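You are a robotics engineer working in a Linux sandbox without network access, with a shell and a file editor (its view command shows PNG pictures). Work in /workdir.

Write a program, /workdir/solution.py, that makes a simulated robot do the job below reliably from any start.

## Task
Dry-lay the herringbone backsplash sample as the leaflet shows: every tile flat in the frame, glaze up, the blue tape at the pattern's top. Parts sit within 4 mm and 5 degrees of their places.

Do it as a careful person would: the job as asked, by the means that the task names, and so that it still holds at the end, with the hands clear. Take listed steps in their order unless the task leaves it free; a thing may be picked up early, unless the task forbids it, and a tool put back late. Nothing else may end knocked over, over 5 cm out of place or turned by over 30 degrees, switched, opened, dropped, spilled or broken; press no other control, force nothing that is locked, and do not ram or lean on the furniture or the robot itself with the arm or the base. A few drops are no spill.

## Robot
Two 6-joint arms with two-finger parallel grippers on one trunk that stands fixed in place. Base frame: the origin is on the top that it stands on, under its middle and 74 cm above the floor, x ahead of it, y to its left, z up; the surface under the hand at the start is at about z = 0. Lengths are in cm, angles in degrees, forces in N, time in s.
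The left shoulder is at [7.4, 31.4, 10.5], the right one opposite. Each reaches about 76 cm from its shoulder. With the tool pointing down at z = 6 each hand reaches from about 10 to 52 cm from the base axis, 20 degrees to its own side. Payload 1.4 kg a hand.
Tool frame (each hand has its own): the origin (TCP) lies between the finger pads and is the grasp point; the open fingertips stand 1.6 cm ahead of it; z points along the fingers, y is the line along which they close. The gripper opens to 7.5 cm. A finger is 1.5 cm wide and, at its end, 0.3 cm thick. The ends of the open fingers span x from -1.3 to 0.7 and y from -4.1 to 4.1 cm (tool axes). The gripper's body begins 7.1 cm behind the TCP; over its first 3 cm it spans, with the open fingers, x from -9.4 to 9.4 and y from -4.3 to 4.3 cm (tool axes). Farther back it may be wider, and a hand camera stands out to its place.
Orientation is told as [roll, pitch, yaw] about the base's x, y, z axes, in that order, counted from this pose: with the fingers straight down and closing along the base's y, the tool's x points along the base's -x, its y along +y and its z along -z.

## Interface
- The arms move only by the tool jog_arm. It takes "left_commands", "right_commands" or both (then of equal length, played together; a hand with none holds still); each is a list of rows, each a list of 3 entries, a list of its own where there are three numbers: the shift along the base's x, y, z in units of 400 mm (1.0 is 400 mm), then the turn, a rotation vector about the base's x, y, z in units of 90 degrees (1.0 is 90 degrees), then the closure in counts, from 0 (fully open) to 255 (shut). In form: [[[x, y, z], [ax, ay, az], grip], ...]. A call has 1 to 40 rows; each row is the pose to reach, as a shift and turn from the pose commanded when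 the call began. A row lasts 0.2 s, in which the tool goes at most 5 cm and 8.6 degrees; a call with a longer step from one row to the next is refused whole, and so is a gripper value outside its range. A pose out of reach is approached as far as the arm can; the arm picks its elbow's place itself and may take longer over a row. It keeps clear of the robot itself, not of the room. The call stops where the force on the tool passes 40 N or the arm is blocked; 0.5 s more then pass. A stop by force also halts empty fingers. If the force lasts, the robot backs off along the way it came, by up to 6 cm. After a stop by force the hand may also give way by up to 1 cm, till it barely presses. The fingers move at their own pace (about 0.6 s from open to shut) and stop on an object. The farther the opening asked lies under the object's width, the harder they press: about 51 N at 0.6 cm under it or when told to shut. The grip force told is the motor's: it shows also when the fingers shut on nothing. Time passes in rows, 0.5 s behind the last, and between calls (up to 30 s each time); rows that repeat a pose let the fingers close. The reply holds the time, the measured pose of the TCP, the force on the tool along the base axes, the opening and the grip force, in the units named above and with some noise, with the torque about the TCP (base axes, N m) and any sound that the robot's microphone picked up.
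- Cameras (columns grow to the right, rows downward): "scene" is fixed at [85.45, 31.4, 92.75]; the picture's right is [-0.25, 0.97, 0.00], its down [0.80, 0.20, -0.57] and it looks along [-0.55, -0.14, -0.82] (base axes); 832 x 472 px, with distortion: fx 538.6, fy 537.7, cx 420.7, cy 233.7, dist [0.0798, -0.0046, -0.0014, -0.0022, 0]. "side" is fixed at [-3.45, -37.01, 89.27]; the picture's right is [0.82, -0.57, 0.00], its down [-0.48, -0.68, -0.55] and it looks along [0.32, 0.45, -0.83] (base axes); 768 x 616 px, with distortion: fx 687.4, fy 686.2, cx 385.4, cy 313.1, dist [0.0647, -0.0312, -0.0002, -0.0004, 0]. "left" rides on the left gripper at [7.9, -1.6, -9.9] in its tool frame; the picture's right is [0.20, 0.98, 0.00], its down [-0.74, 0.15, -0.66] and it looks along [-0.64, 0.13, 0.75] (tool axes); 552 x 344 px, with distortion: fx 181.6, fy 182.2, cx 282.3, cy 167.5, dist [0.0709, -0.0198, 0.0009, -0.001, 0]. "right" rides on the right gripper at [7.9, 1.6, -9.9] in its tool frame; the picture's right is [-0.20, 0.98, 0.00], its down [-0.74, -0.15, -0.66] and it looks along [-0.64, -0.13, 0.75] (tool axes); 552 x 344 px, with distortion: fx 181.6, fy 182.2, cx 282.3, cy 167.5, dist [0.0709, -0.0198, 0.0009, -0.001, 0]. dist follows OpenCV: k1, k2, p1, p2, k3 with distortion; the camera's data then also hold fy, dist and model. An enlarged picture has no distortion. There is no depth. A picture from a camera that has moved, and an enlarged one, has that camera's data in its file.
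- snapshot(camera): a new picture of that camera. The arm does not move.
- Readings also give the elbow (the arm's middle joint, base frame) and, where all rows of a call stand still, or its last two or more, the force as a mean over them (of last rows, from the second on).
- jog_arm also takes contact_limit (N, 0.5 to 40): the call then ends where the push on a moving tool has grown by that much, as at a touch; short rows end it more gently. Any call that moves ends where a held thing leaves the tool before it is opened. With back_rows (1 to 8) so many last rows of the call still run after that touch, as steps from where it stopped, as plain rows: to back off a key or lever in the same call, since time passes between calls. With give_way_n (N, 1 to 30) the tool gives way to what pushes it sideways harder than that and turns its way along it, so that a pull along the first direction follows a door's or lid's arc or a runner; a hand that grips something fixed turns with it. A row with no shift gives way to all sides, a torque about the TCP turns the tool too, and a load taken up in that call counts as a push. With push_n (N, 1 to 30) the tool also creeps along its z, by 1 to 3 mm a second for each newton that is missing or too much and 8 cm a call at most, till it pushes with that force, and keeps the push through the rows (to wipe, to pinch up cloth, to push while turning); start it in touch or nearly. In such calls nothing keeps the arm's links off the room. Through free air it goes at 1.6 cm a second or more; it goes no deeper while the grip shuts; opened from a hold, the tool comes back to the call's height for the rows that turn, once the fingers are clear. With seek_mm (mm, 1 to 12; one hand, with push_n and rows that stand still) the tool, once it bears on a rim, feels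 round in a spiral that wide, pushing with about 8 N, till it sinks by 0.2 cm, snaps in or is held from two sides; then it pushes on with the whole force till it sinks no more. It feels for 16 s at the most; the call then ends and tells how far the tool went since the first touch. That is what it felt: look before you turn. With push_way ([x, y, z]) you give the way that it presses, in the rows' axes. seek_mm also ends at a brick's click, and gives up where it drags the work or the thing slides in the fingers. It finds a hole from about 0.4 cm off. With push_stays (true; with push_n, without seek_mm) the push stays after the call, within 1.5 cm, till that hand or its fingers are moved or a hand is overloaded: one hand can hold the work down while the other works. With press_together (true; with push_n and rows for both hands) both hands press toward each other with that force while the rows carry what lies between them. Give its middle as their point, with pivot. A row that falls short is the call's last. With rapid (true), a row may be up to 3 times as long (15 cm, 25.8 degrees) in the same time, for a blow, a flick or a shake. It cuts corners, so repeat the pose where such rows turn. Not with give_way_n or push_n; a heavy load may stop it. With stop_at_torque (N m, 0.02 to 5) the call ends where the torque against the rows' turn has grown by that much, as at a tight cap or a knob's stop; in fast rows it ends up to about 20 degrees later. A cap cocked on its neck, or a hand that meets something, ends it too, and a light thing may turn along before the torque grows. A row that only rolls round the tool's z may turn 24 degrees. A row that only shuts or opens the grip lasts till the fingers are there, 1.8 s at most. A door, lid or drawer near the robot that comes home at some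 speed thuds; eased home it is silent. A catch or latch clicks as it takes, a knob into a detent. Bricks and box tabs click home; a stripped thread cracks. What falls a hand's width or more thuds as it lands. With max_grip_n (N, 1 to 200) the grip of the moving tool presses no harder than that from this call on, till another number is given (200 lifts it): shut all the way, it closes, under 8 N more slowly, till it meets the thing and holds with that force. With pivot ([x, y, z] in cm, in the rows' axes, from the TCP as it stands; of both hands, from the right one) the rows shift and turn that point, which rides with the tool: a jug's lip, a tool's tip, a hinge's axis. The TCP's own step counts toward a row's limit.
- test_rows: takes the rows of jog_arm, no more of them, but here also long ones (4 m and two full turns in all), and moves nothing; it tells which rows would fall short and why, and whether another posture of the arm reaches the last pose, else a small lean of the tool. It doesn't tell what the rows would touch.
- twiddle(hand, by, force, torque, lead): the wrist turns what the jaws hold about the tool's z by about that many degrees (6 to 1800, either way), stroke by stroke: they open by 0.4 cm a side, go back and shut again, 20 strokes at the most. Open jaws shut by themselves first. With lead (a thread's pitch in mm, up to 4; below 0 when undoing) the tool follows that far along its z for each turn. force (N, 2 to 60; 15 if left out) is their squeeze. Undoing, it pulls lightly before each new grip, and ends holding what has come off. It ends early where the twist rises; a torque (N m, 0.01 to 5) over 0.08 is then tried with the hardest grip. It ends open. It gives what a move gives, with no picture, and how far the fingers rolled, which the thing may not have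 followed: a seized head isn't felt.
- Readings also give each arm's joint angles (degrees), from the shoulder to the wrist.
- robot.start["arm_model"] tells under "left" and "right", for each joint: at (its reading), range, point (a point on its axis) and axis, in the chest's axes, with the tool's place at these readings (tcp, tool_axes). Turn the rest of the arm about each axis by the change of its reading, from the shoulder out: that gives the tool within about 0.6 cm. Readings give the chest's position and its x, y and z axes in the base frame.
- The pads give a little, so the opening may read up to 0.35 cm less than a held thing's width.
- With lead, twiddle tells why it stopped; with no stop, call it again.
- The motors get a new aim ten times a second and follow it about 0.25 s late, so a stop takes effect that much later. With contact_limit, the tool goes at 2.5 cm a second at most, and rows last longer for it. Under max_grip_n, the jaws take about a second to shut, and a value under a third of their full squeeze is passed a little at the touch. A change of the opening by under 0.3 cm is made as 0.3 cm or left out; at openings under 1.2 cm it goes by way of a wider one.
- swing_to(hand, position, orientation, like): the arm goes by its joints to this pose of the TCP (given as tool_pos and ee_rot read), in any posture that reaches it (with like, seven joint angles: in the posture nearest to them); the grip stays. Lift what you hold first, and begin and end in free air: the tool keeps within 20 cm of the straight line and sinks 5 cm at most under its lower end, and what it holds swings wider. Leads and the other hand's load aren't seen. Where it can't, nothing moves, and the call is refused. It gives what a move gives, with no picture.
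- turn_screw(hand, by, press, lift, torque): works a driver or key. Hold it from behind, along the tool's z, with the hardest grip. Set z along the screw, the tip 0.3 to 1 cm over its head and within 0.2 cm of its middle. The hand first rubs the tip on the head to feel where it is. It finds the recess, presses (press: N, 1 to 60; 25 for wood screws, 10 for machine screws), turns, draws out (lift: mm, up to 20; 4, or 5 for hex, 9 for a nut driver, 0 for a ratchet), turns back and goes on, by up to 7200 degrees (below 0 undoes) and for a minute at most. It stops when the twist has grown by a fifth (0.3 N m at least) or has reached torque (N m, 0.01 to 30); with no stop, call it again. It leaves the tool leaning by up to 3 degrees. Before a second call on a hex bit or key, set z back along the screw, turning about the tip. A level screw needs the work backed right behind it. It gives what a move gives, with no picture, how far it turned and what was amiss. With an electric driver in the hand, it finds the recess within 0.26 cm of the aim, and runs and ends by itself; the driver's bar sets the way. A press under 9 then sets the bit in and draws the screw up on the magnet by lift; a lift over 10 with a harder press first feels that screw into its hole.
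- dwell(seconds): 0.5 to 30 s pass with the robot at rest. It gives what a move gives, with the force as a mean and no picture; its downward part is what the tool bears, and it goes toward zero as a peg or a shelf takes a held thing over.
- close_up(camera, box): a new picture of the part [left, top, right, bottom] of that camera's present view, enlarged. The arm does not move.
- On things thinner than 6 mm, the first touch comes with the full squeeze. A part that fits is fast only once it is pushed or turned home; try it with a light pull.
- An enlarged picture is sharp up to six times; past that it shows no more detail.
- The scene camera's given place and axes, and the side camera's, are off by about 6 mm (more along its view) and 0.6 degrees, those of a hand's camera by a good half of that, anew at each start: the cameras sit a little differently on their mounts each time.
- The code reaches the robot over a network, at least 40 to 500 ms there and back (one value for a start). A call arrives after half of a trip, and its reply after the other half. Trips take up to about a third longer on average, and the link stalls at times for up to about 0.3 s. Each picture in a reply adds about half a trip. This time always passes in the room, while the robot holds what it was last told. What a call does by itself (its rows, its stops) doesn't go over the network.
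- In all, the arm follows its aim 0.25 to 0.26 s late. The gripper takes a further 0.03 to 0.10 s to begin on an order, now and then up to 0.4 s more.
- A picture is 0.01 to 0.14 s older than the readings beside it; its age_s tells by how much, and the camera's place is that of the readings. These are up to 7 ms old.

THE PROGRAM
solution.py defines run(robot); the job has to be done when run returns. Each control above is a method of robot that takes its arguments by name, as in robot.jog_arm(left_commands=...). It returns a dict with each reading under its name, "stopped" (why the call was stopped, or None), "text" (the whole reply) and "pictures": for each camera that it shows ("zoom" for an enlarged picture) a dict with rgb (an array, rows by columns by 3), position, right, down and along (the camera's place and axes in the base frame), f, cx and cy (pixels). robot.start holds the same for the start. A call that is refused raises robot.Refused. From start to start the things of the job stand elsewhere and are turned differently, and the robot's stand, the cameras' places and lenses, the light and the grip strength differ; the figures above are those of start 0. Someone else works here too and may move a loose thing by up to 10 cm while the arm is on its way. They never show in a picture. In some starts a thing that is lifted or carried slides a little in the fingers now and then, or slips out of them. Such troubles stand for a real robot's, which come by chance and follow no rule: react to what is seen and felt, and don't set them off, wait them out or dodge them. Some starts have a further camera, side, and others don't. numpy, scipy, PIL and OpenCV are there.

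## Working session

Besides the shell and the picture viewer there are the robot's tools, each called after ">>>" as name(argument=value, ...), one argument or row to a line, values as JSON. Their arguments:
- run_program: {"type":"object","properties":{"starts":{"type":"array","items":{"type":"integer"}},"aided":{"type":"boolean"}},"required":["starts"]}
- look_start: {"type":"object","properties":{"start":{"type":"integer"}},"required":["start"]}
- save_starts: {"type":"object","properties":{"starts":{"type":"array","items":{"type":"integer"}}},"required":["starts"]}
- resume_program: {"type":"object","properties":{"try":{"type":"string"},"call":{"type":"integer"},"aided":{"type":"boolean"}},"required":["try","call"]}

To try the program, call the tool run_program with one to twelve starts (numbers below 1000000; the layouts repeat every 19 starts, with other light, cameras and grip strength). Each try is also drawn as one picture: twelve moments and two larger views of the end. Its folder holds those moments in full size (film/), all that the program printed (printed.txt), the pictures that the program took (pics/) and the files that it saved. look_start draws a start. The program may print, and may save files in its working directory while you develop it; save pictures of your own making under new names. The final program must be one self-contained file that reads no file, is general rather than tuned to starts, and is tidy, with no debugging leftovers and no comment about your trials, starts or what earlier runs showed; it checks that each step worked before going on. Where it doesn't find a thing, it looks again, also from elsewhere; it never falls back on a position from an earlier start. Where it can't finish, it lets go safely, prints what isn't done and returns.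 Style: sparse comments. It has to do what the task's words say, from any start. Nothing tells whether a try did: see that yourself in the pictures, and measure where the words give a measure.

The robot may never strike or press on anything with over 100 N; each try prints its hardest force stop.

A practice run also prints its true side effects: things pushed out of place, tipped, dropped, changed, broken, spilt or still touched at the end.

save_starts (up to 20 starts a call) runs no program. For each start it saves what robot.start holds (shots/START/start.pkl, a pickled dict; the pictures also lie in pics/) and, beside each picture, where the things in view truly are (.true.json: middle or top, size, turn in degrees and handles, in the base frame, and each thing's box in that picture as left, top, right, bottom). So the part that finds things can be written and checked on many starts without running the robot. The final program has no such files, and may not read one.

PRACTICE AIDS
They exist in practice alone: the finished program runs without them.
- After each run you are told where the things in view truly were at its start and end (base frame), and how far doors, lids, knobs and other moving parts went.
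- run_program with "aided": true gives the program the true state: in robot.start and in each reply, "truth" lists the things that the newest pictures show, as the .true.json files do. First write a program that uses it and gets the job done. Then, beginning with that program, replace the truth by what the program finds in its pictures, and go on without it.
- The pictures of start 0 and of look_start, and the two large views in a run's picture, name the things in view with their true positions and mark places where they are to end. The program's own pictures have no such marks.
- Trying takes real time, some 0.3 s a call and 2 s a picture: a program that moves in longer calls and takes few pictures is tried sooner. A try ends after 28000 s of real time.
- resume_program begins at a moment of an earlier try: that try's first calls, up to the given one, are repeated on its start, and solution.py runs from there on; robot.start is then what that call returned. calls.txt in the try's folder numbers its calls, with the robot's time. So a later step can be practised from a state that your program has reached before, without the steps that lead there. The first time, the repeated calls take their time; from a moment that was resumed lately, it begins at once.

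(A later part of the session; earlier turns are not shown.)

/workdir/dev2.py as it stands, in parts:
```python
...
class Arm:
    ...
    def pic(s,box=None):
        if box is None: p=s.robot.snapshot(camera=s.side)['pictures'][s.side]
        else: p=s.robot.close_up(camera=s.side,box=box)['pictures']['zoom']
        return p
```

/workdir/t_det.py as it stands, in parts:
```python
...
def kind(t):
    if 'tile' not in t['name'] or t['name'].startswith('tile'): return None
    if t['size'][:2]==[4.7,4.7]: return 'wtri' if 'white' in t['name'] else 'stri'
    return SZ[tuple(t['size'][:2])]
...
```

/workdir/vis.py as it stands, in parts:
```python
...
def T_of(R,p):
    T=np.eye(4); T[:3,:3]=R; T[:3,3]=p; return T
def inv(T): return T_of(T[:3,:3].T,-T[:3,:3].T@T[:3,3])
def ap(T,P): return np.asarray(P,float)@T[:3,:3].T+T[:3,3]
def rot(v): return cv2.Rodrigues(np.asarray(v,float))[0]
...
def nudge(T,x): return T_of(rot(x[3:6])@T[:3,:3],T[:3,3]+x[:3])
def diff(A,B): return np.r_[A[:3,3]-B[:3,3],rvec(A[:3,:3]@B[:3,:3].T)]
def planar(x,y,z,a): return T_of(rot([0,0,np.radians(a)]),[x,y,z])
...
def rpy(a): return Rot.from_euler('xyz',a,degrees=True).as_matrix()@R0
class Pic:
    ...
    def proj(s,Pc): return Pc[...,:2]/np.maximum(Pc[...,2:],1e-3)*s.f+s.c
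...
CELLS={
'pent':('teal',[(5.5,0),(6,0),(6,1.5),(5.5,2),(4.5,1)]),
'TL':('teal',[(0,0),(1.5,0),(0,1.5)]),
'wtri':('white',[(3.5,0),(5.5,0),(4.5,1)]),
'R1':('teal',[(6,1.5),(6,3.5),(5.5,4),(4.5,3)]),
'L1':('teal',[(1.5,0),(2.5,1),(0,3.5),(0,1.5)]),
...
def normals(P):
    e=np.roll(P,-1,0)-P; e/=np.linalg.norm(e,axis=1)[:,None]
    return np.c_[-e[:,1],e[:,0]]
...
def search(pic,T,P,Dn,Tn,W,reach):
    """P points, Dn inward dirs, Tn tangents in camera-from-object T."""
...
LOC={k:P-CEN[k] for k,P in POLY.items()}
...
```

>>> run_program(
  starts=[1,6,10],
  aided=true,
)

```text
start 1: the program ran to its end; ended at 221 s after 258 calls; force stops 0; side effects: none; picture: runs/006_start1/film.png
truly, at the start (base frame, cm): tile sample frame middle [34.5, 14.5, 2.1], turned -90.0 degrees; white triangle tile middle [24.2, 58.6, 1.4], turned 60.0 degrees; teal triangle tile middle [53.9, 48.3, 0.9], turned -114.0 degrees; teal cut tile middle [40.3, -27.1, 1.4], turned 9.0 degrees; white cut tile middle [38.5, 37.7, 1.4], turned -90.0 degrees; teal cut tile middle [38.5, -7.4, 1.4], turned -90.0 degrees; teal cut tile middle [46.5, -4.9, 1.4], turned -90.0 degrees; white whole tile middle [30.5, 37.7, 1.4], turned -90.0 degrees; teal cut tile middle [17.7, 37.1, 1.4], turned -67.0 degrees; teal cut tile middle [46.5, -15.3, 1.4], turned -90.0 degrees; white whole tile middle [30.5, -8.7, 1.4], turned -90.0 degrees; teal cut tile middle [22.5, -6.8, 1.4], turned -90.0 degrees; white cut tile middle [46.5, 35.2, 1.4], turned -90.0 degrees; teal triangle tile middle [18.5, -21.7, 1.4], turned 91.0 degrees; teal triangle tile middle [43.6, 52.7, 1.4], turned 135.0 degrees; tile parts board middle [34.5, 14.5, 0.5], turned -90.0 degrees
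truly, at the end (base frame, cm): tile sample frame middle [34.5, 14.5, 2.1], turned -90.0 degrees; white triangle tile middle [24.2, 58.6, 1.4], turned 60.0 degrees; teal triangle tile middle [53.9, 48.3, 0.9], turned -114.0 degrees; teal cut tile middle [40.3, -27.1, 1.4], turned 9.0 degrees; white cut tile middle [38.5, 37.7, 1.4], turned -90.0 degrees; teal cut tile middle [38.5, -7.4, 1.4], turned -90.0 degrees; teal cut tile middle [46.5, -4.9, 1.4], turned -90.0 degrees; white whole tile middle [30.5, 37.7, 1.4], turned -90.0 degrees; teal cut tile middle [17.7, 37.1, 1.4], turned -67.0 degrees; teal cut tile middle [46.5, -15.3, 1.4], turned -90.0 degrees; white whole tile middle [30.5, -8.7, 1.4], turned -90.0 degrees; teal cut tile middle [22.5, -6.8, 1.4], turned -90.0 degrees; white cut tile middle [46.5, 35.2, 1.4], turned -90.0 degrees; teal triangle tile middle [18.5, -21.7, 1.4], turned 91.0 degrees; teal triangle tile middle [43.6, 52.7, 1.4], turned 135.0 degrees; tile parts board middle [34.5, 14.5, 0.5], turned -90.0 degrees

start 6: the program ran to its end; ended at 203 s after 258 calls; force stops 0; side effects: none; picture: runs/006_start6/film.png
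truly, at the start (base frame, cm): tile sample frame middle [34.5, -25.5, 2.1], turned -90.0 degrees; white triangle tile middle [26.4, 9.9, 1.4], turned -74.0 degrees; teal triangle tile middle [47.6, 16.5, 1.4], turned 103.0 degrees; teal cut tile middle [38.5, -59.7, 1.4], turned -90.0 degrees; white cut tile middle [38.5, -2.3, 1.4], turned -90.0 degrees; teal cut tile middle [38.5, -47.4, 1.4], turned -90.0 degrees; teal cut tile middle [46.5, -44.9, 1.4], turned -90.0 degrees; white whole tile middle [30.5, -2.3, 1.4], turned -90.0 degrees; teal cut tile middle [22.5, -3.6, 1.4], turned -90.0 degrees; teal cut tile middle [46.5, -55.3, 1.4], turned -90.0 degrees; white whole tile middle [30.5, -48.7, 1.4], turned -90.0 degrees; teal cut tile middle [16.5, -44.2, 1.4], turned -28.0 degrees; white cut tile middle [46.5, -4.8, 1.4], turned -90.0 degrees; teal triangle tile middle [23.8, -61.4, 1.4], turned 136.0 degrees; teal triangle tile middle [40.4, 16.6, 1.4], turned 77.0 degrees; black bar pull middle [23.0, 55.0, 8.5], turned -95.0 degrees
truly, at the end (base frame, cm): tile sample frame middle [34.5, -25.5, 2.1], turned -90.0 degrees; white triangle tile middle [26.4, 9.9, 1.4], turned -74.0 degrees; teal triangle tile middle [47.6, 16.5, 1.4], turned 103.0 degrees; teal cut tile middle [38.5, -59.7, 1.4], turned -90.0 degrees; white cut tile middle [38.5, -2.3, 1.4], turned -90.0 degrees; teal cut tile middle [38.5, -47.4, 1.4], turned -90.0 degrees; teal cut tile middle [46.5, -44.9, 1.4], turned -90.0 degrees; white whole tile middle [30.5, -2.3, 1.4], turned -90.0 degrees; teal cut tile middle [22.5, -3.6, 1.4], turned -90.0 degrees; teal cut tile middle [46.5, -55.3, 1.4], turned -90.0 degrees; white whole tile middle [30.5, -48.7, 1.4], turned -90.0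 degrees; teal cut tile middle [16.5, -44.2, 1.4], turned -28.0 degrees; white cut tile middle [46.5, -4.8, 1.4], turned -90.0 degrees; teal triangle tile middle [23.8, -61.4, 1.4], turned 136.0 degrees; teal triangle tile middle [40.4, 16.6, 1.4], turned 77.0 degrees; black bar pull middle [23.0, 55.0, 8.5], turned -95.0 degrees

start 10: the program ran to its end; ended at 223 s after 258 calls; force stops 0; side effects: none; picture: runs/006_start10/film.png
truly, at the start (base frame, cm): tile sample frame middle [29.5, 19.5, 2.1], turned -90.0 degrees; white triangle tile middle [18.3, 54.7, 1.4], turned 141.0 degrees; teal triangle tile middle [46.0, 54.6, 1.4], turned 50.0 degrees; teal cut tile middle [36.7, -21.4, 1.4], turned -73.0 degrees; white cut tile middle [33.5, 42.7, 1.4], turned -90.0 degrees; teal cut tile middle [33.5, -2.4, 1.4], turned -90.0 degrees; teal cut tile middle [41.5, 0.1, 1.4], turned -90.0 degrees; white whole tile middle [25.5, 42.7, 1.4], turned -90.0 degrees; teal cut tile middle [17.5, 41.4, 1.4], turned -90.0 degrees; teal cut tile middle [47.7, -11.0, 1.4], turned 43.0 degrees; white whole tile middle [25.5, -3.7, 1.4], turned -90.0 degrees; teal cut tile middle [14.4, -2.1, 1.4], turned 95.0 degrees; white cut tile middle [41.5, 40.2, 1.4], turned -90.0 degrees; teal triangle tile middle [13.8, -16.0, 1.4], turned -60.0 degrees; teal triangle tile middle [36.6, 60.1, 1.4], turned 6.0 degrees; tile parts board middle [29.5, 19.5, 0.5], turned -90.0 degrees
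truly, at the end (base frame, cm): tile sample frame middle [29.5, 19.5, 2.1], turned -90.0 degrees; white triangle tile middle [18.3, 54.7, 1.4], turned 141.0 degrees; teal triangle tile middle [46.0, 54.6, 1.4], turned 50.0 degrees; teal cut tile middle [36.7, -21.4, 1.4], turned -73.0 degrees; white cut tile middle [33.5, 42.7, 1.4], turned -90.0 degrees; teal cut tile middle [33.5, -2.4, 1.4], turned -90.0 degrees; teal cut tile middle [41.5, 0.1, 1.4], turned -90.0 degrees; white whole tile middle [25.5, 42.7, 1.4], turned -90.0 degrees; teal cut tile middle [17.5, 41.4, 1.4], turned -90.0 degrees; teal cut tile middle [47.7, -11.0, 1.4], turned 43.0 degrees; white whole tile middle [25.5, -3.7, 1.4], turned -90.0 degrees; teal cut tile middle [14.4, -2.1, 1.4], turned 95.0 degrees; white cut tile middle [41.5, 40.2, 1.4], turned -90.0 degrees; teal triangle tile middle [13.8, -16.0, 1.4], turned -60.0 degrees; teal triangle tile middle [36.6, 60.1, 1.4], turned 6.0 degrees; tile parts board middle [29.5, 19.5, 0.5], turned -90.0 degrees
```

```bash
cd /workdir; cat > t_mount.py <<'EOF'
from vis import *
import pickle
np.set_printoptions(precision=4,suppress=True,linewidth=150)
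ims=[]
for s in (1,6,10):
    d=pickle.load(open(f'runs/006_start{s}/log.pkl','rb'))
    for side in ('left','right'):
        L=[l for l in d['log'] if l['side']==side]
        M=np.array([inv(T_of(rpy(l['r'][side+'_ee_rot']),l['r'][side+'_tool_pos']))@Pic(l['pic']).T for l in L])
        print(s,side,M.mean(0)[:3].ravel(),M[:,:3,3].std(0),L[0]['pic']['f'],L[0]['pic']['cx'],L[0]['pic']['cy'])
        ims.append(np.median([l['pic']['rgb'] for l in L],0)[...,::-1].astype(np.uint8))
cv2.imwrite('viz/z.png',np.vstack([np.hstack(ims[0::2]),np.hstack(ims[1::2])]))
EOF
python3 t_mount.py
```

```text
1 left [ 0.2036 -0.7387 -0.6425  7.9001  0.979   0.153   0.1344 -1.6529 -0.001  -0.6564  0.7544 -9.962 ] [0.0325 0.0251 0.0215] 187.8 282.2 169.1
1 right [-0.2023 -0.7393 -0.6423  7.8909  0.9793 -0.1533 -0.1321  1.6644 -0.0008 -0.6557  0.755  -9.9395] [0.025  0.025  0.0235] 187.8 282.2 169.1
6 left [ 0.2022 -0.7389 -0.6428  7.9082  0.9793  0.1524  0.133  -1.656  -0.0003 -0.6564  0.7544 -9.9596] [0.0311 0.0238 0.0282] 187.8 282.2 169.1
6 right [-0.2034 -0.7389 -0.6424  7.889   0.9791 -0.1535 -0.1335  1.6621  0.0001 -0.6561  0.7547 -9.9413] [0.0267 0.0228 0.0186] 187.8 282.2 169.1
10 left [ 0.2027 -0.7383 -0.6433  7.886   0.9792  0.1525  0.1335 -1.6367 -0.0004 -0.657   0.7539 -9.9575] [0.0209 0.0282 0.0237] 187.8 282.2 169.1
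10 right [-0.2033 -0.7382 -0.6433  7.9199  0.9791 -0.154  -0.1327  1.6195 -0.0011 -0.6568  0.7541 -9.9479] [0.0262 0.0377 0.02  ] 187.8 282.2 169.1
```

View /workdir/viz/z.png

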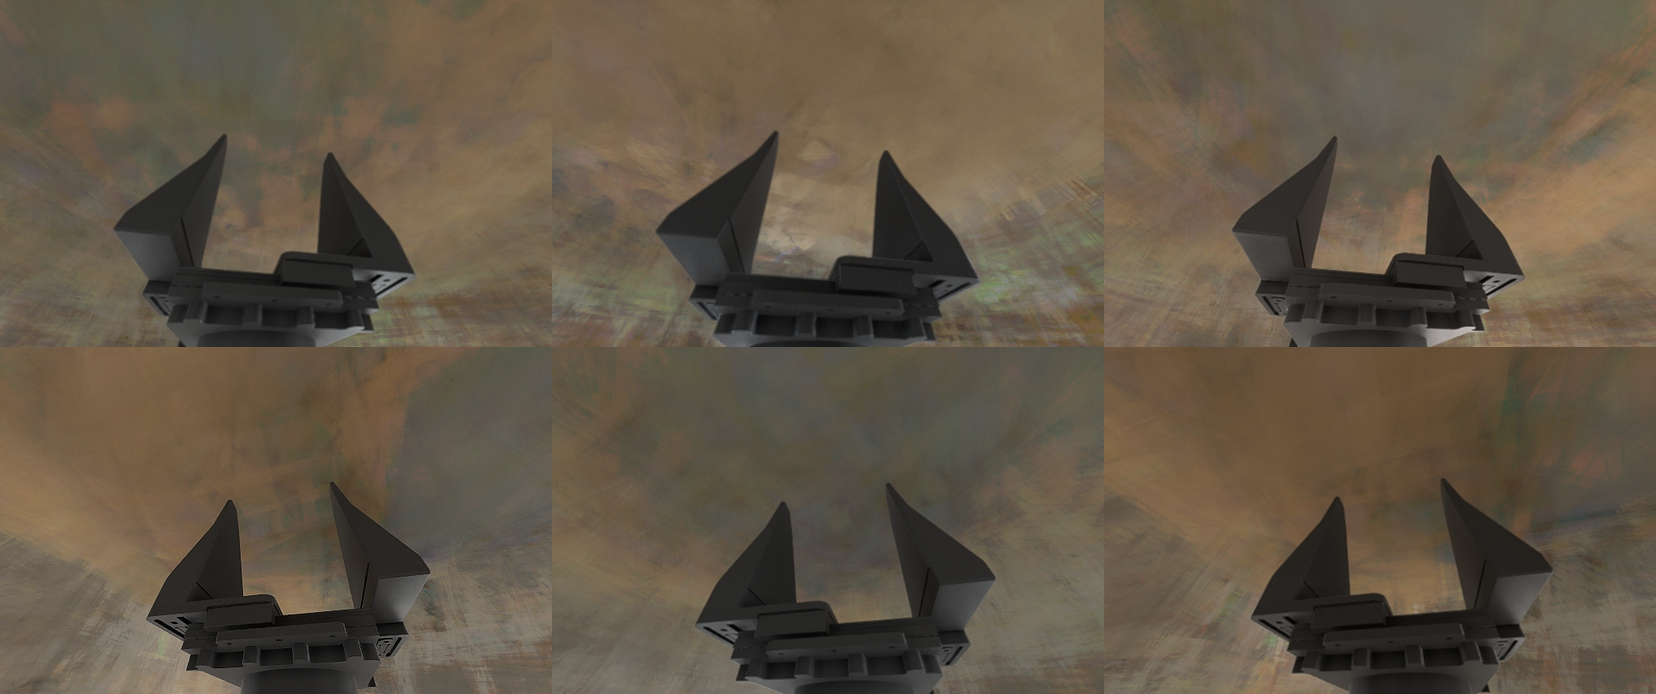

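```bash
cd /workdir; cat >> vis.py <<'EOF'
def mount(side):
    s=1 if side=='left' else -1
    u,_,v=np.linalg.svd(np.array([[.2028*s,-.7388,-.6427],[.9792,.1531*s,.1332*s],[0,-.6564,.7544]]))
    return T_of(u@v,[7.9,-1.65*s,-9.95])
def hull_mask(pic,T,parts,grow=0):
    m=np.zeros((pic.h,pic.w),np.uint8)
    for P in parts:
        Pc=ap(T,P); Pc[:,2]=np.maximum(Pc[:,2],.5)
        cv2.fillConvexPoly(m,cv2.convexHull(np.clip(pic.proj(Pc),-2e4,2e4).astype(np.int32)),1)
    k=int(round(grow))
    return cv2.dilate(m,cv2.getStructuringElement(cv2.MORPH_ELLIPSE,(2*k+1,2*k+1))) if k else m
def hand_parts(gap):
    parts=[[(x,y,z) for x in (-4,3.2) for y in (-5.2,5.2) for z in (-7,-10)]]
    for s in (-1,1):
        ring=lambda z,w,t:[(x,s*(gap/2+y),z) for x in (-w,w) for y in (0,t)]
        parts+=[ring(1.65,.3,.35)+ring(-1,.9,.8),ring(-1,.9,.8)+ring(-5.5,2.2,2.4)+ring(-7.5,2.2,1.5)]
    return [np.array(p,float) for p in parts]
WT={'teal':np.array([-.7,.7,0]),'white':np.array([0,0,.8])}
def seg(a,b,dn,w,step=.5,m=.4):
    a,b=np.array(a,float),np.array(b,float); L=np.linalg.norm(b-a); t=(b-a)/L
    k=np.linspace(m,L-m,max(2,int(L/step)))
    return np.c_[a+k[:,None]*t,np.tile(np.r_[dn,t,w],(len(k),1))]
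def tile_edges(k):
    P=LOC[k]; N=normals(P)
    return np.concatenate([seg([*P[i],0],[*P[(i+1)%len(P)],0],[*N[i],0],WT[CELLS[k][0]],.3,.3) for i in range(len(P))])
TE={k:tile_edges(k) for k in LOC}
def frame_edges():
    E=[];lab=[]
    ox,oy,ix,iy=12.5,14.25,10.7,12.45
    blue=[-.7,0,.7]; lum=[.8,.4,0]; wood=[.7,0,-.7]
    def add(l,*a): E.append(seg(*a)); lab.extend([l]*len(E[-1]))
    add(0,(-10,oy,0),(10,oy,0),(0,-1,0),blue); add(1,(-10,iy,0),(10,iy,0),(0,1,0),blue)
    for s in (-1,1):
        add(2,(s*ox,-oy,0),(s*ox,oy,0),(-s,0,0),lum); add(3,(s*ix,-iy,0),(s*ix,iy,0),(s,0,0),lum)
        add(4,(s*ix,-iy,-1),(s*ix,iy,-1),(s,0,0),wood); add(5,(-ix,s*iy,-1),(ix,s*iy,-1),(0,s,0),wood)
        add(6,(s*10.1,iy,0),(s*10.1,oy,0),(-s,0,0),blue,.3,.3)
    add(7,(-ox,-oy,0),(ox,-oy,0),(0,1,0),lum); add(8,(-ix,-iy,0),(ix,-iy,0),(0,-1,0),lum)
    return np.concatenate(E),np.array(lab)
FE,FLAB=frame_edges()
def jac(pic,Tc,Tb,P,m,n):
    """residual and its derivative by the body's shift and turn about the world origin"""
    Pw=ap(Tb,P); Pc=ap(inv(Tc),Pw)
    r=((pic.proj(Pc)-m)*n).sum(1)
    g=np.c_[n,-(n*Pc[:,:2]).sum(1)/Pc[:,2]]*(pic.f/Pc[:,2:])@Tc[:3,:3].T
    return r,g,Pw
def truth_pose(t,k):
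    a=t['yaw']+{'teal':315,'white':225}[CELLS[k][0]]
    if k=='TL': a=t['yaw']+TLOFF
    T=planar(0,0,0,a); L=ap(T,np.c_[LOC[k],np.zeros(len(LOC[k]))])
    Y=planar(0,0,0,t['yaw']); q=ap(inv(Y),L); c=ap(Y,(q.max(0)+q.min(0))/2)
    return planar(t['centre'][0]-c[0],t['centre'][1]-c[1],t['centre'][2]+.5,a)
TLOFF=315
EOF
cat > cal1.py <<'EOF'
from vis import *
from t_det import kind
import pickle,sys,itertools
np.set_printoptions(precision=2,suppress=True,linewidth=170)
def feats(pic):
    im=cv2.GaussianBlur(pic.im,(0,0),2.5); R,G,B=im[...,0],im[...,1],im[...,2]
    return dict(teal=np.clip((G-R)/30,0,1)*(B-G<25),white=np.clip((B-90)/50,0,1)*(np.abs(R-B)<.25*G),blue=np.clip((B-G)/30,0,1))
def coarse(pic,tool,M,bodies):
    F=feats(pic); pts=[]
    for k,T in bodies:
        if k=='frame': E=FE[FLAB<2]; c='blue'
        else: E=TE[k][::3]; c=CELLS[k][0]
        pts.append((c,ap(T,E[:,:3]+.6*E[:,3:6]),ap(T,E[:,:3]-.8*E[:,3:6])))
    best=(-1e9,None)
    def score(T):
        C=inv(T@M); s=0
        for c in F:
            if not any(p[0]==c for p in pts): continue
            for j,sg in ((1,1),(2,-1)):
                Pc=ap(C,np.concatenate([p[j] for p in pts if p[0]==c])); uv=pic.proj(Pc)
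                ok=(uv>0).all(1)&(uv<[pic.w-1,pic.h-1]).all(1)&(Pc[:,2]>3)
                q=uv[ok].astype(int); s+=sg*((F[c][q[:,1],q[:,0]]-.5)*(pic.mask[q[:,1],q[:,0]]==0)).sum()
        return s
    x=np.zeros(6); c=[]
    for a in itertools.product(np.radians([-6,-3,0,3,6]),repeat=3):
        x=np.r_[0,0,0,a]; c.append((score(nudge(tool,x)),x))
    c.sort(key=lambda q:-q[0]); out=[]
    for s0,x in c[:2]:
        for st in (1,.5,.25):
            imp=True
            while imp:
                imp=False
                for i in range(6):
                    for sg in (-1,1):
                        y=x.copy(); y[i]+=sg*st*(.6 if i<3 else .03); s=score(nudge(tool,y))
                        if s>s0+.01: s0,x,imp=s,y,True
        out.append((s0,x))
    return nudge(tool,max(out,key=lambda q:q[0])[1])
def measure(pic,Tc,bodies,reach):
    ms=[]
    for i,(k,T) in enumerate(bodies):
        E=FE if k=='frame' else TE[k]
        idx,m,n,w=search(pic,inv(Tc)@T,E[:,:3],E[:,3:6],E[:,6:9],E[:,9:12],reach)
        if len(idx):
            near=np.linalg.norm(ap(T,E[idx,:3])-Tc[:3,3],axis=1)<36
            if k=='frame':
                h=((ap(inv(T),Tc[:3,3])-E[idx,:3])*E[idx,3:6]).sum(1)
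                near&=~(np.isin(FLAB[idx],(4,5))&(h>-1))
            ms.append((i,idx[near],m[near],n[near],w[near]))
    return ms
def pnp(pic,tool,M,bodies):
    for reach in (6,4,2.5,2):
        ms=measure(pic,tool@M,bodies,reach)
        for it in range(3):
            H=np.diag([1,1,1,100,100,100.])*.1; b=np.zeros(6); rs=[]
            for i,idx,m,n,w in ms:
                k,T=bodies[i]; E=FE if k=='frame' else TE[k]
                r,g,Pw=jac(pic,tool@M,T,E[idx,:3],m,n); J=-np.c_[g,np.cross(Pw-tool[:3,3],g)]
                ww=1/(1+(r/(reach/4))**2); H+=J.T@(J*ww[:,None]); b-=J.T@(ww*r); rs.append(r)
            tool=nudge(tool,np.linalg.solve(H,b))
    rs=np.concatenate(rs)
    return tool,H,ms,rs
if __name__=='__main__':
  for s in sys.argv[1:]:
    d=pickle.load(open(f'runs/006_start{s}/log.pkl','rb'))
    bodies=[]
    for t in d['truth']:
        if t['name']=='tile sample frame': bodies.append(('frame',planar(*t['centre'][:2],3.2,t['yaw'])))
        elif kind(t) and t['tilt']==0 and kind(t)!='TL': bodies.append((kind(t),truth_pose(t,kind(t))))
    res=[]; ims=[]
    for j,l in enumerate(d['log']):
        side=l['side']; pic=Pic(l['pic']); M=mount(side); read=pic.T@inv(M)
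        pic.mask=hull_mask(pic,inv(M),hand_parts(7.5),10)
        t0=coarse(pic,read,M,bodies)
        tool,H,ms,rs=pnp(pic,t0,M,bodies)
        res.append(dict(side=side,read=read,tool=tool,H=H,ms=ms,q=l['r'][side+'_joint angles'],n=len(rs),inl=(np.abs(rs)<1).mean()))
        if j%14==0:
            e=diff(tool,read); print(s,j,side,np.array(l['r'][side+'_joint angles']),e[:3],np.degrees(e[3:]),len(rs),round((np.abs(rs)<1).mean(),2),round(np.median(np.abs(rs)),2))
            im=pic.rgb[...,::-1].copy(); im[pic.mask>0,2]+=50
            for k,T in bodies:
                Pc=ap(inv(tool@M)@T,(FE if k=='frame' else TE[k])[:,:3])
                for q in pic.proj(Pc[Pc[:,2]>3]).round().astype(int):
                    if 0<=q[0]<552 and 0<=q[1]<347: im[q[1],q[0]]=(0,0,255)
            ims.append(im)
    cv2.imwrite('viz/z.png',np.vstack([np.hstack(ims[:3]),np.hstack(ims[3:6])]))
    pickle.dump(dict(res=res,bodies=bodies),open(f'viz/cal{s}.pkl','wb'))
EOF
(python3 cal1.py 1 > viz/o1 & python3 cal1.py 10 6; wait; cat viz/o1)
```

```text
10 0 left [-33.6   7.4   0.   98.3  70.7  90.3 -60. ] [-0.24 -0.78  0.08] [-0.96  3.14 -0.6 ] 417 0.99 0.25
10 14 left [ 9.7 25.1  0.  76.6 78.6 92.2 67.7] [-0.12  0.05 -0.02] [ 1.09  2.55 -0.58] 295 0.9 0.18
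10 28 left [ 49.5  -1.5   0.  110.1  71.   87.5 -52.6] [ 0.45  1.21 -0.02] [ 2.74  0.94 -0.71] 320 0.88 0.22
10 42 left [-21.9  12.8   0.   98.3  73.   88.6  77.6] [ 0.02 -0.79  0.05] [-0.61  2.24 -1.05] 484 0.91 0.31
10 56 right [20.6 28.8  0.  80.4 71.5 89.2 19. ] [-0.03  0.48  0.3 ] [-0.31 -4.15 -0.94] 211 0.86 0.19
10 70 right [ 52.2  11.5   0.   99.7  65.2  90.9 -18.2] [-0.39  1.33  0.51] [ 1.98 -3.75 -1.24] 460 0.95 0.33
6 0 left [ 16.2   6.9   0.   98.8  70.5  90.6 -59.8] [ 0.69 -0.48 -0.8 ] [-1.56 -0.59 -1.61] 85 1.0 0.13
6 14 left [54.7 24.8  0.  77.2 78.3 92.2 68. ] [ 0.34  0.25 -0.46] [ 0.76 -0.62 -1.35] 390 0.96 0.23
6 28 left [ 19.1  -1.8   0.  110.2  70.9  88.  -52.4] [-1.58  0.54  1.87] [ 2.6  -3.19  1.63] 42 1.0 0.08
6 42 right [  8.1  12.7   0.   98.4  73.1  91.6 -77.5] [ 0.59 -0.56  1.22] [-0.82  8.13  1.04] 179 0.71 0.52
6 56 right [52.2 28.6  0.  80.5 71.4 89.3 19.3] [ 0.2  -1.07 -0.23] [-3.06  0.96  0.21] 316 0.95 0.18
6 70 right [  6.4  11.5   0.   99.6  65.3  91.  -18.2] [-0.21 -0.32  0.05] [-0.61  2.63  0.1 ] 528 0.87 0.28
1 0 left [-33.7   7.1   0.   98.8  70.2  90.4 -59.9] [ 0.21 -0.54  0.29] [ 0.07  3.48 -5.96] 320 1.0 0.32
1 14 left [ 9.9 24.6  0.  77.3 78.3 92.4 67.9] [-0.71  0.31 -0.11] [ 1.8   2.97 -6.4 ] 462 0.88 0.24
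1 28 left [ 50.   -1.9   0.  110.2  71.   88.  -52.1] [ 1.33  0.52 -0.17] [ 2.15  0.42 -5.8 ] 311 0.8 0.28
1 42 left [-21.9  12.5   0.   98.8  72.9  88.4  77.6] [-0.65 -0.97  0.02] [-0.55  2.99 -6.47] 429 0.79 0.33
1 56 right [20.6 28.7  0.  80.6 71.3 89.2 19.4] [-0.33  0.52  0.47] [ 1.29 -2.26 -2.32] 369 0.89 0.27
1 70 right [ 52.   11.4   0.   99.8  65.1  90.8 -18.2] [-0.87  0.34  0.25] [ 1.99 -0.97 -2.36] 411 0.86 0.09
```

View /workdir/viz/z.png

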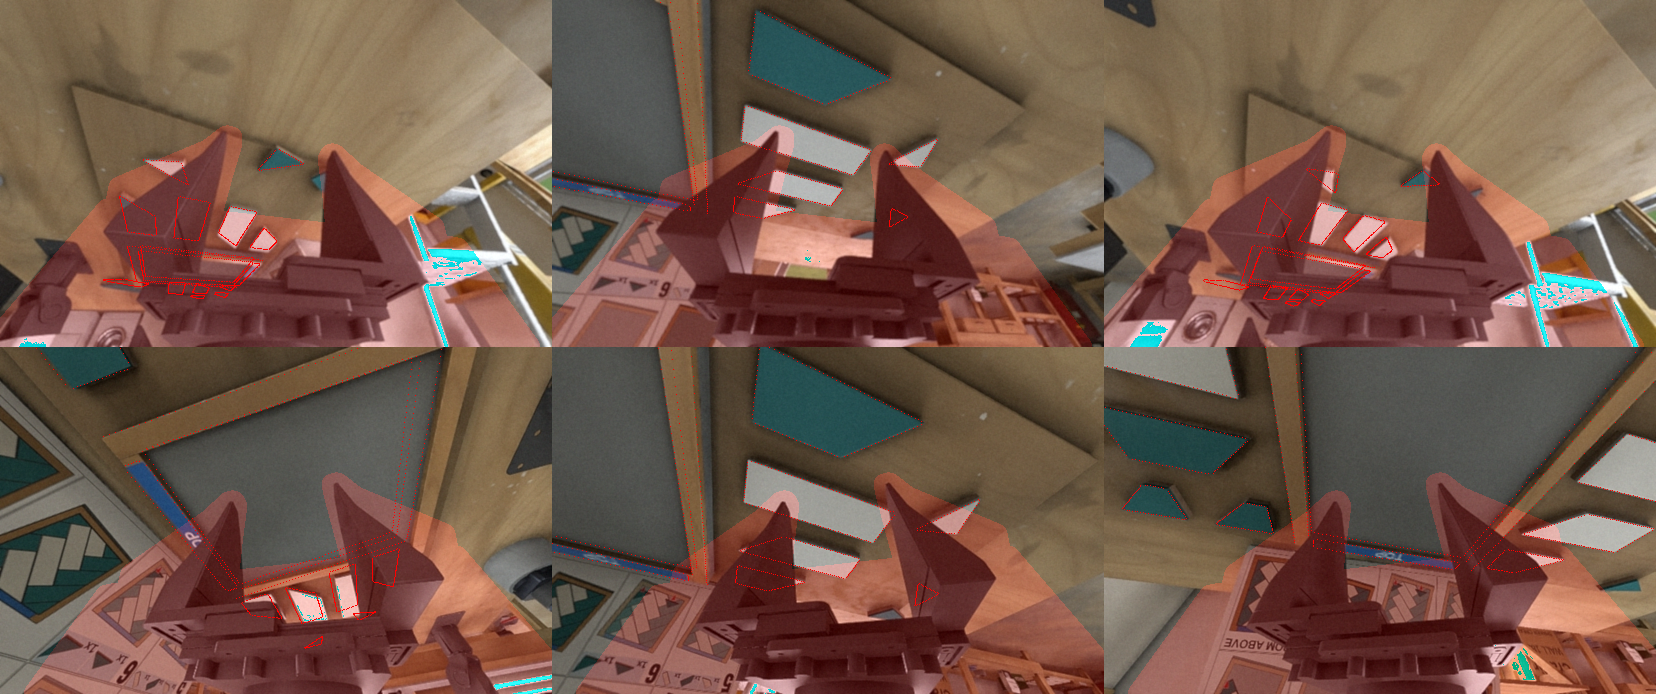

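```bash
cd /workdir; cat >> vis.py <<'EOF'
J6=[0,1,3,4,5,6]
class Kin:
    def __init__(s,m,chest=(0,0,10.5)):
        s.q0=np.radians(m['at'])[J6]; s.lim=np.radians(m['range'])[J6]
        s.ax=np.array(m['axis'],float)[J6]; s.ax/=np.linalg.norm(s.ax,axis=1)[:,None]
        s.pt=np.array(m['point'],float)[J6]+chest
        u,_,v=np.linalg.svd(np.array(m['tool_axes'],float).T); s.T0=T_of(u@v,np.array(m['tcp'])+chest)
    def fk(s,q):
        G=np.eye(4); A=[];P=[]
        for a,p,d in zip(s.ax,s.pt,q-s.q0):
            A.append(G[:3,:3]@a); P.append(ap(G,p)); R=rot(a*d); G=G@T_of(R,p-R@p)
        return G@s.T0,np.array(A),np.array(P)
    def jac(s,q):
        T,A,P=s.fk(q); return T,np.r_[np.cross(A,T[:3,3]-P).T,A.T]
    def ik(s,T,q):
        for _ in range(8):
            F,J=s.jac(q); q=q+np.linalg.lstsq(J,diff(T,F),rcond=None)[0]
        return q
EOF
cat > cal2.py <<'EOF'
from vis import *
from cal1 import measure,pnp
import pickle,sys
from scipy.optimize import least_squares
np.set_printoptions(precision=2,suppress=True,linewidth=190)
def regress(K,q):
    T,A,P=K.fk(q); g=np.array([0,0,-1.])
    tq=lambda j,pt: A[j]@np.cross(pt-P[j],g)/30
    hand=(T[:3,3]+P[4])/2
    return np.array([tq(1,P[2]),tq(1,P[3]),tq(1,hand),tq(2,P[3]),tq(2,hand),tq(3,hand)])
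def model(K,x,q,read,sg):
    r=regress(K,q); d=x[:6].copy()
    d[1]+=x[12]*r[0]+x[13]*r[2]; d[2]+=x[14]*r[4]; d[3]+=x[15]*r[5]
    d+=x[16:22]*sg
    d[0]+=x[22]*q[0]; d[5]+=x[23]*q[5]; d[3]+=x[24]*(q[3]-1.25)
    return T_of(rot(x[28:31]),x[25:28])@K.fk(q+d)[0]@inv(K.fk(q)[0])@read@T_of(rot(x[9:12]),x[6:9])
SETS={'offs':list(range(12)),'+sag':list(range(16)),'+play':list(range(22)),'+scale':list(range(25)),'+base':list(range(16))+list(range(25,31)),'all':list(range(31))}
SIG=np.r_[[.05]*6,[.4]*3,[.008]*3,[.03]*4,[.01]*6,[.02]*3,[.3]*3,[.005]*3]
for s in sys.argv[1:]:
    d=pickle.load(open(f'runs/006_start{s}/log.pkl','rb')); c=pickle.load(open(f'viz/cal{s}.pkl','rb'))
    for side in ('left','right'):
        K=Kin(d['model'][side]); M=mount(side)
        I=[i for i,r in enumerate(c['res']) if r['side']==side]; Rs=[c['res'][i] for i in I]
        Q=np.array([K.ik(r['read'],np.radians(r['q'])[J6]) for r in Rs]); SG=np.sign(np.diff(Q,axis=0,prepend=Q[:1]))
        def fit(free,good):
            def f(y):
                x=np.zeros(31); x[free]=y
                return np.r_[np.concatenate([diff(model(K,x,Q[i],Rs[i]['read'],SG[i]),Rs[i]['tool'])*[10,10,10,200,200,200] for i in good]),y/SIG[free]]
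            o=least_squares(f,np.zeros(len(free)),loss='soft_l1',x_scale=SIG[free]); x=np.zeros(31); x[free]=o.x
            return x,np.array([diff(model(K,x,Q[i],Rs[i]['read'],SG[i]),Rs[i]['tool']) for i in good])
        good=[i for i,r in enumerate(Rs) if r['n']>200 and r['inl']>.8]
        x,e=fit(SETS['+sag'],good)
        for i,r in enumerate(Rs):
            pic=Pic(d['log'][I[i]]['pic']); pic.mask=hull_mask(pic,inv(M),hand_parts(7.5),10)
            r['tool'],r['H'],r['ms'],rs=pnp(pic,model(K,x,Q[i],r['read'],SG[i]),M,c['bodies']); r['n']=len(rs); r['inl']=(np.abs(rs)<1).mean()
        good=[i for i,r in enumerate(Rs) if r['n']>200 and r['inl']>.75 and np.sqrt(np.diag(np.linalg.inv(r['H']))[3:]).max()<.004]
        print(s,side,len(good),len(Rs), 'ik-q',np.degrees(np.abs(Q-np.radians([r['q'] for r in Rs])[:,J6]).max(0)))
        for name,free in SETS.items():
            x,e=fit(free,good); rms=1.48*np.median(np.abs(e),0)
            print('  ',name.ljust(6),'mm',rms[:3]*10,'deg',np.degrees(rms[3:]),end=' ')
            print(*( ('\n       off',np.degrees(x[:6]),'mnt',x[6:9],np.degrees(x[9:12]),'sag',np.degrees(x[12:16]),'\n       play',np.degrees(x[16:22]),'sc',x[22:25]*100,'base',x[25:28],np.degrees(x[28:])) if name=='all' else ()))
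    pickle.dump(c,open(f'viz/calb{s}.pkl','wb'))
EOF
(OMP_NUM_THREADS=1 python3 cal2.py 1 > viz/o1 & OMP_NUM_THREADS=1 python3 cal2.py 10 6; wait; cat viz/o1)
```

```text
10 left 44 52 ik-q [0.14 0.16 0.26 0.16 0.27 0.17]
   offs   mm [2.32 6.47 2.15] deg [0.31 0.3  0.19] 
   +sag   mm [1.61 6.86 1.09] deg [0.27 0.17 0.18] 
   +play  mm [1.32 6.4  1.07] deg [0.29 0.24 0.12] 
   +scale mm [1.19 1.65 0.98] deg [0.28 0.25 1.22] 
   +base  mm [0.67 0.56 0.36] deg [0.15 0.28 0.18] 
   all    mm [0.56 0.47 0.38] deg [0.16 0.22 0.09] 
       off [-0.02 -0.39  0.45  2.27  0.79 -0.67] mnt [ 0.23 -0.09 -0.07] [0.2  0.18 0.03] sag [0.26 0.17 0.52 2.1 ] 
       play [-0.11 -0.03  0.   -0.03 -0.04 -0.01] sc [ 0.11 -0.06 -0.31] base [ 1.23 -0.13 -0.11] [ 0.13 -0.3  -0.18]
10 right 21 32 ik-q [0.22 0.34 0.33 0.21 0.25 0.14]
   offs   mm [1.33 4.33 2.32] deg [0.21 0.31 0.08] 
   +sag   mm [0.77 4.16 0.54] deg [0.37 0.24 0.09] 
   +play  mm [0.91 4.21 0.67] deg [0.31 0.25 0.1 ] 
   +scale mm [1.11 3.96 0.39] deg [0.36 0.23 0.18] 
   +base  mm [0.36 0.47 0.27] deg [0.14 0.24 0.1 ] 
   all    mm [0.33 0.49 0.22] deg [0.18 0.2  0.1 ] 
       off [ 0.52 -0.73 -0.19 -3.42  1.62  1.29] mnt [-0.1  -0.17 -0.1 ] [0.01 0.05 0.05] sag [ 0.55  0.19 -0.06  0.41] 
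       play [-0.07 -0.01  0.01 -0.01 -0.05 -0.04] sc [ 0.14 -0.03 -0.44] base [-1.59  0.19  0.01] [-0.29 -0.16 -0.13]
6 left 13 32 ik-q [0.14 0.23 0.24 0.18 0.15 0.14]
   offs   mm [0.62 1.22 1.12] deg [0.18 0.22 0.16] 
   +sag   mm [0.67 1.16 1.16] deg [0.17 0.22 0.16] 
   +play  mm [0.62 0.57 1.19] deg [0.16 0.18 0.12] 
   +scale mm [0.46 0.8  1.21] deg [0.15 0.18 0.09] 
   +base  mm [0.7  0.96 0.51] deg [0.18 0.12 0.14] 
   all    mm [0.18 0.58 0.51] deg [0.22 0.14 0.08] 
       off [ 0.39  0.12 -0.53 -0.39  0.48 -1.15] mnt [-0.3   0.3   0.14] [ 0.09 -0.12  0.  ] sag [0.06 0.07 0.7  0.7 ] 
       play [-0.12  0.    0.    0.   -0.06  0.06] sc [-0.52 -0.21 -0.29] base [-0.06 -0.14 -0.14] [ 0.76 -0.2   0.01]
6 right 45 52 ik-q [0.13 0.21 0.25 0.22 0.15 0.17]
   offs   mm [1.72 5.44 1.58] deg [0.74 0.33 0.19] 
   +sag   mm [1.52 5.97 1.39] deg [0.64 0.41 0.19] 
   +play  mm [1.73 5.24 1.43] deg [0.63 0.43 0.09] 
   +scale mm [1.31 1.38 1.42] deg [0.63 0.42 0.75] 
   +base  mm [0.42 0.51 0.4 ] deg [0.13 0.17 0.19] 
   all    mm [0.39 0.4  0.47] deg [0.11 0.15 0.11] 
       off [ 0.09  0.53 -0.81  2.61 -0.01 -0.09] mnt [0.17 0.01 0.27] [ 0.09  0.32 -0.  ] sag [0.16 0.45 0.73 1.29] 
       play [-0.07 -0.01 -0.01 -0.03 -0.05 -0.04] sc [ 0.16 -0.1  -0.91] base [ 1.17 -0.2  -0.26] [ 0.11 -1.43  0.14]
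1 left 43 52 ik-q [0.23 0.24 0.32 0.34 0.25 0.3 ]
   offs   mm [2.2  7.97 2.15] deg [0.23 0.23 0.17] 
   +sag   mm [1.77 7.91 0.73] deg [0.27 0.25 0.17] 
   +play  mm [1.66 7.87 0.75] deg [0.31 0.27 0.11] 
   +scale mm [3.07 1.56 0.64] deg [0.28 0.23 0.98] 
   +base  mm [0.74 0.61 0.47] deg [0.26 0.21 0.16] 
   all    mm [0.5  0.65 0.44] deg [0.23 0.19 0.14] 
       off [-0.03 -0.26 -0.76  3.05  1.27 -6.05] mnt [ 0.09  0.28 -0.07] [-0.02  0.03  0.04] sag [ 0.25 -0.03  0.9   1.91] 
       play [-0.1   0.01 -0.01 -0.02 -0.08 -0.01] sc [-0.12 -0.11 -0.46] base [ 1.15 -0.55 -0.34] [ 0.16  0.07 -0.2 ]
1 right 26 32 ik-q [0.15 0.15 0.15 0.12 0.24 0.23]
   offs   mm [0.93 1.87 1.98] deg [0.35 0.18 0.19] 
   +sag   mm [0.81 2.08 1.61] deg [0.29 0.22 0.19] 
   +play  mm [0.73 2.01 1.47] deg [0.27 0.2  0.13] 
   +scale mm [0.6  1.09 1.53] deg [0.29 0.21 0.23] 
   +base  mm [0.6  0.68 0.36] deg [0.24 0.17 0.17] 
   all    mm [0.4  0.41 0.31] deg [0.25 0.15 0.11] 
       off [-0.25 -0.68  0.58 -2.75 -0.74  2.03] mnt [ 0.28  0.21 -0.31] [-0.43 -0.25  0.02] sag [0.01 0.81 0.37 1.16] 
       play [-0.12  0.02  0.02 -0.01 -0.05 -0.01] sc [ 0.38 -0.13  0.5 ] base [-0.57 -0.1   0.07] [-0.51 -0.96 -0.16]
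```

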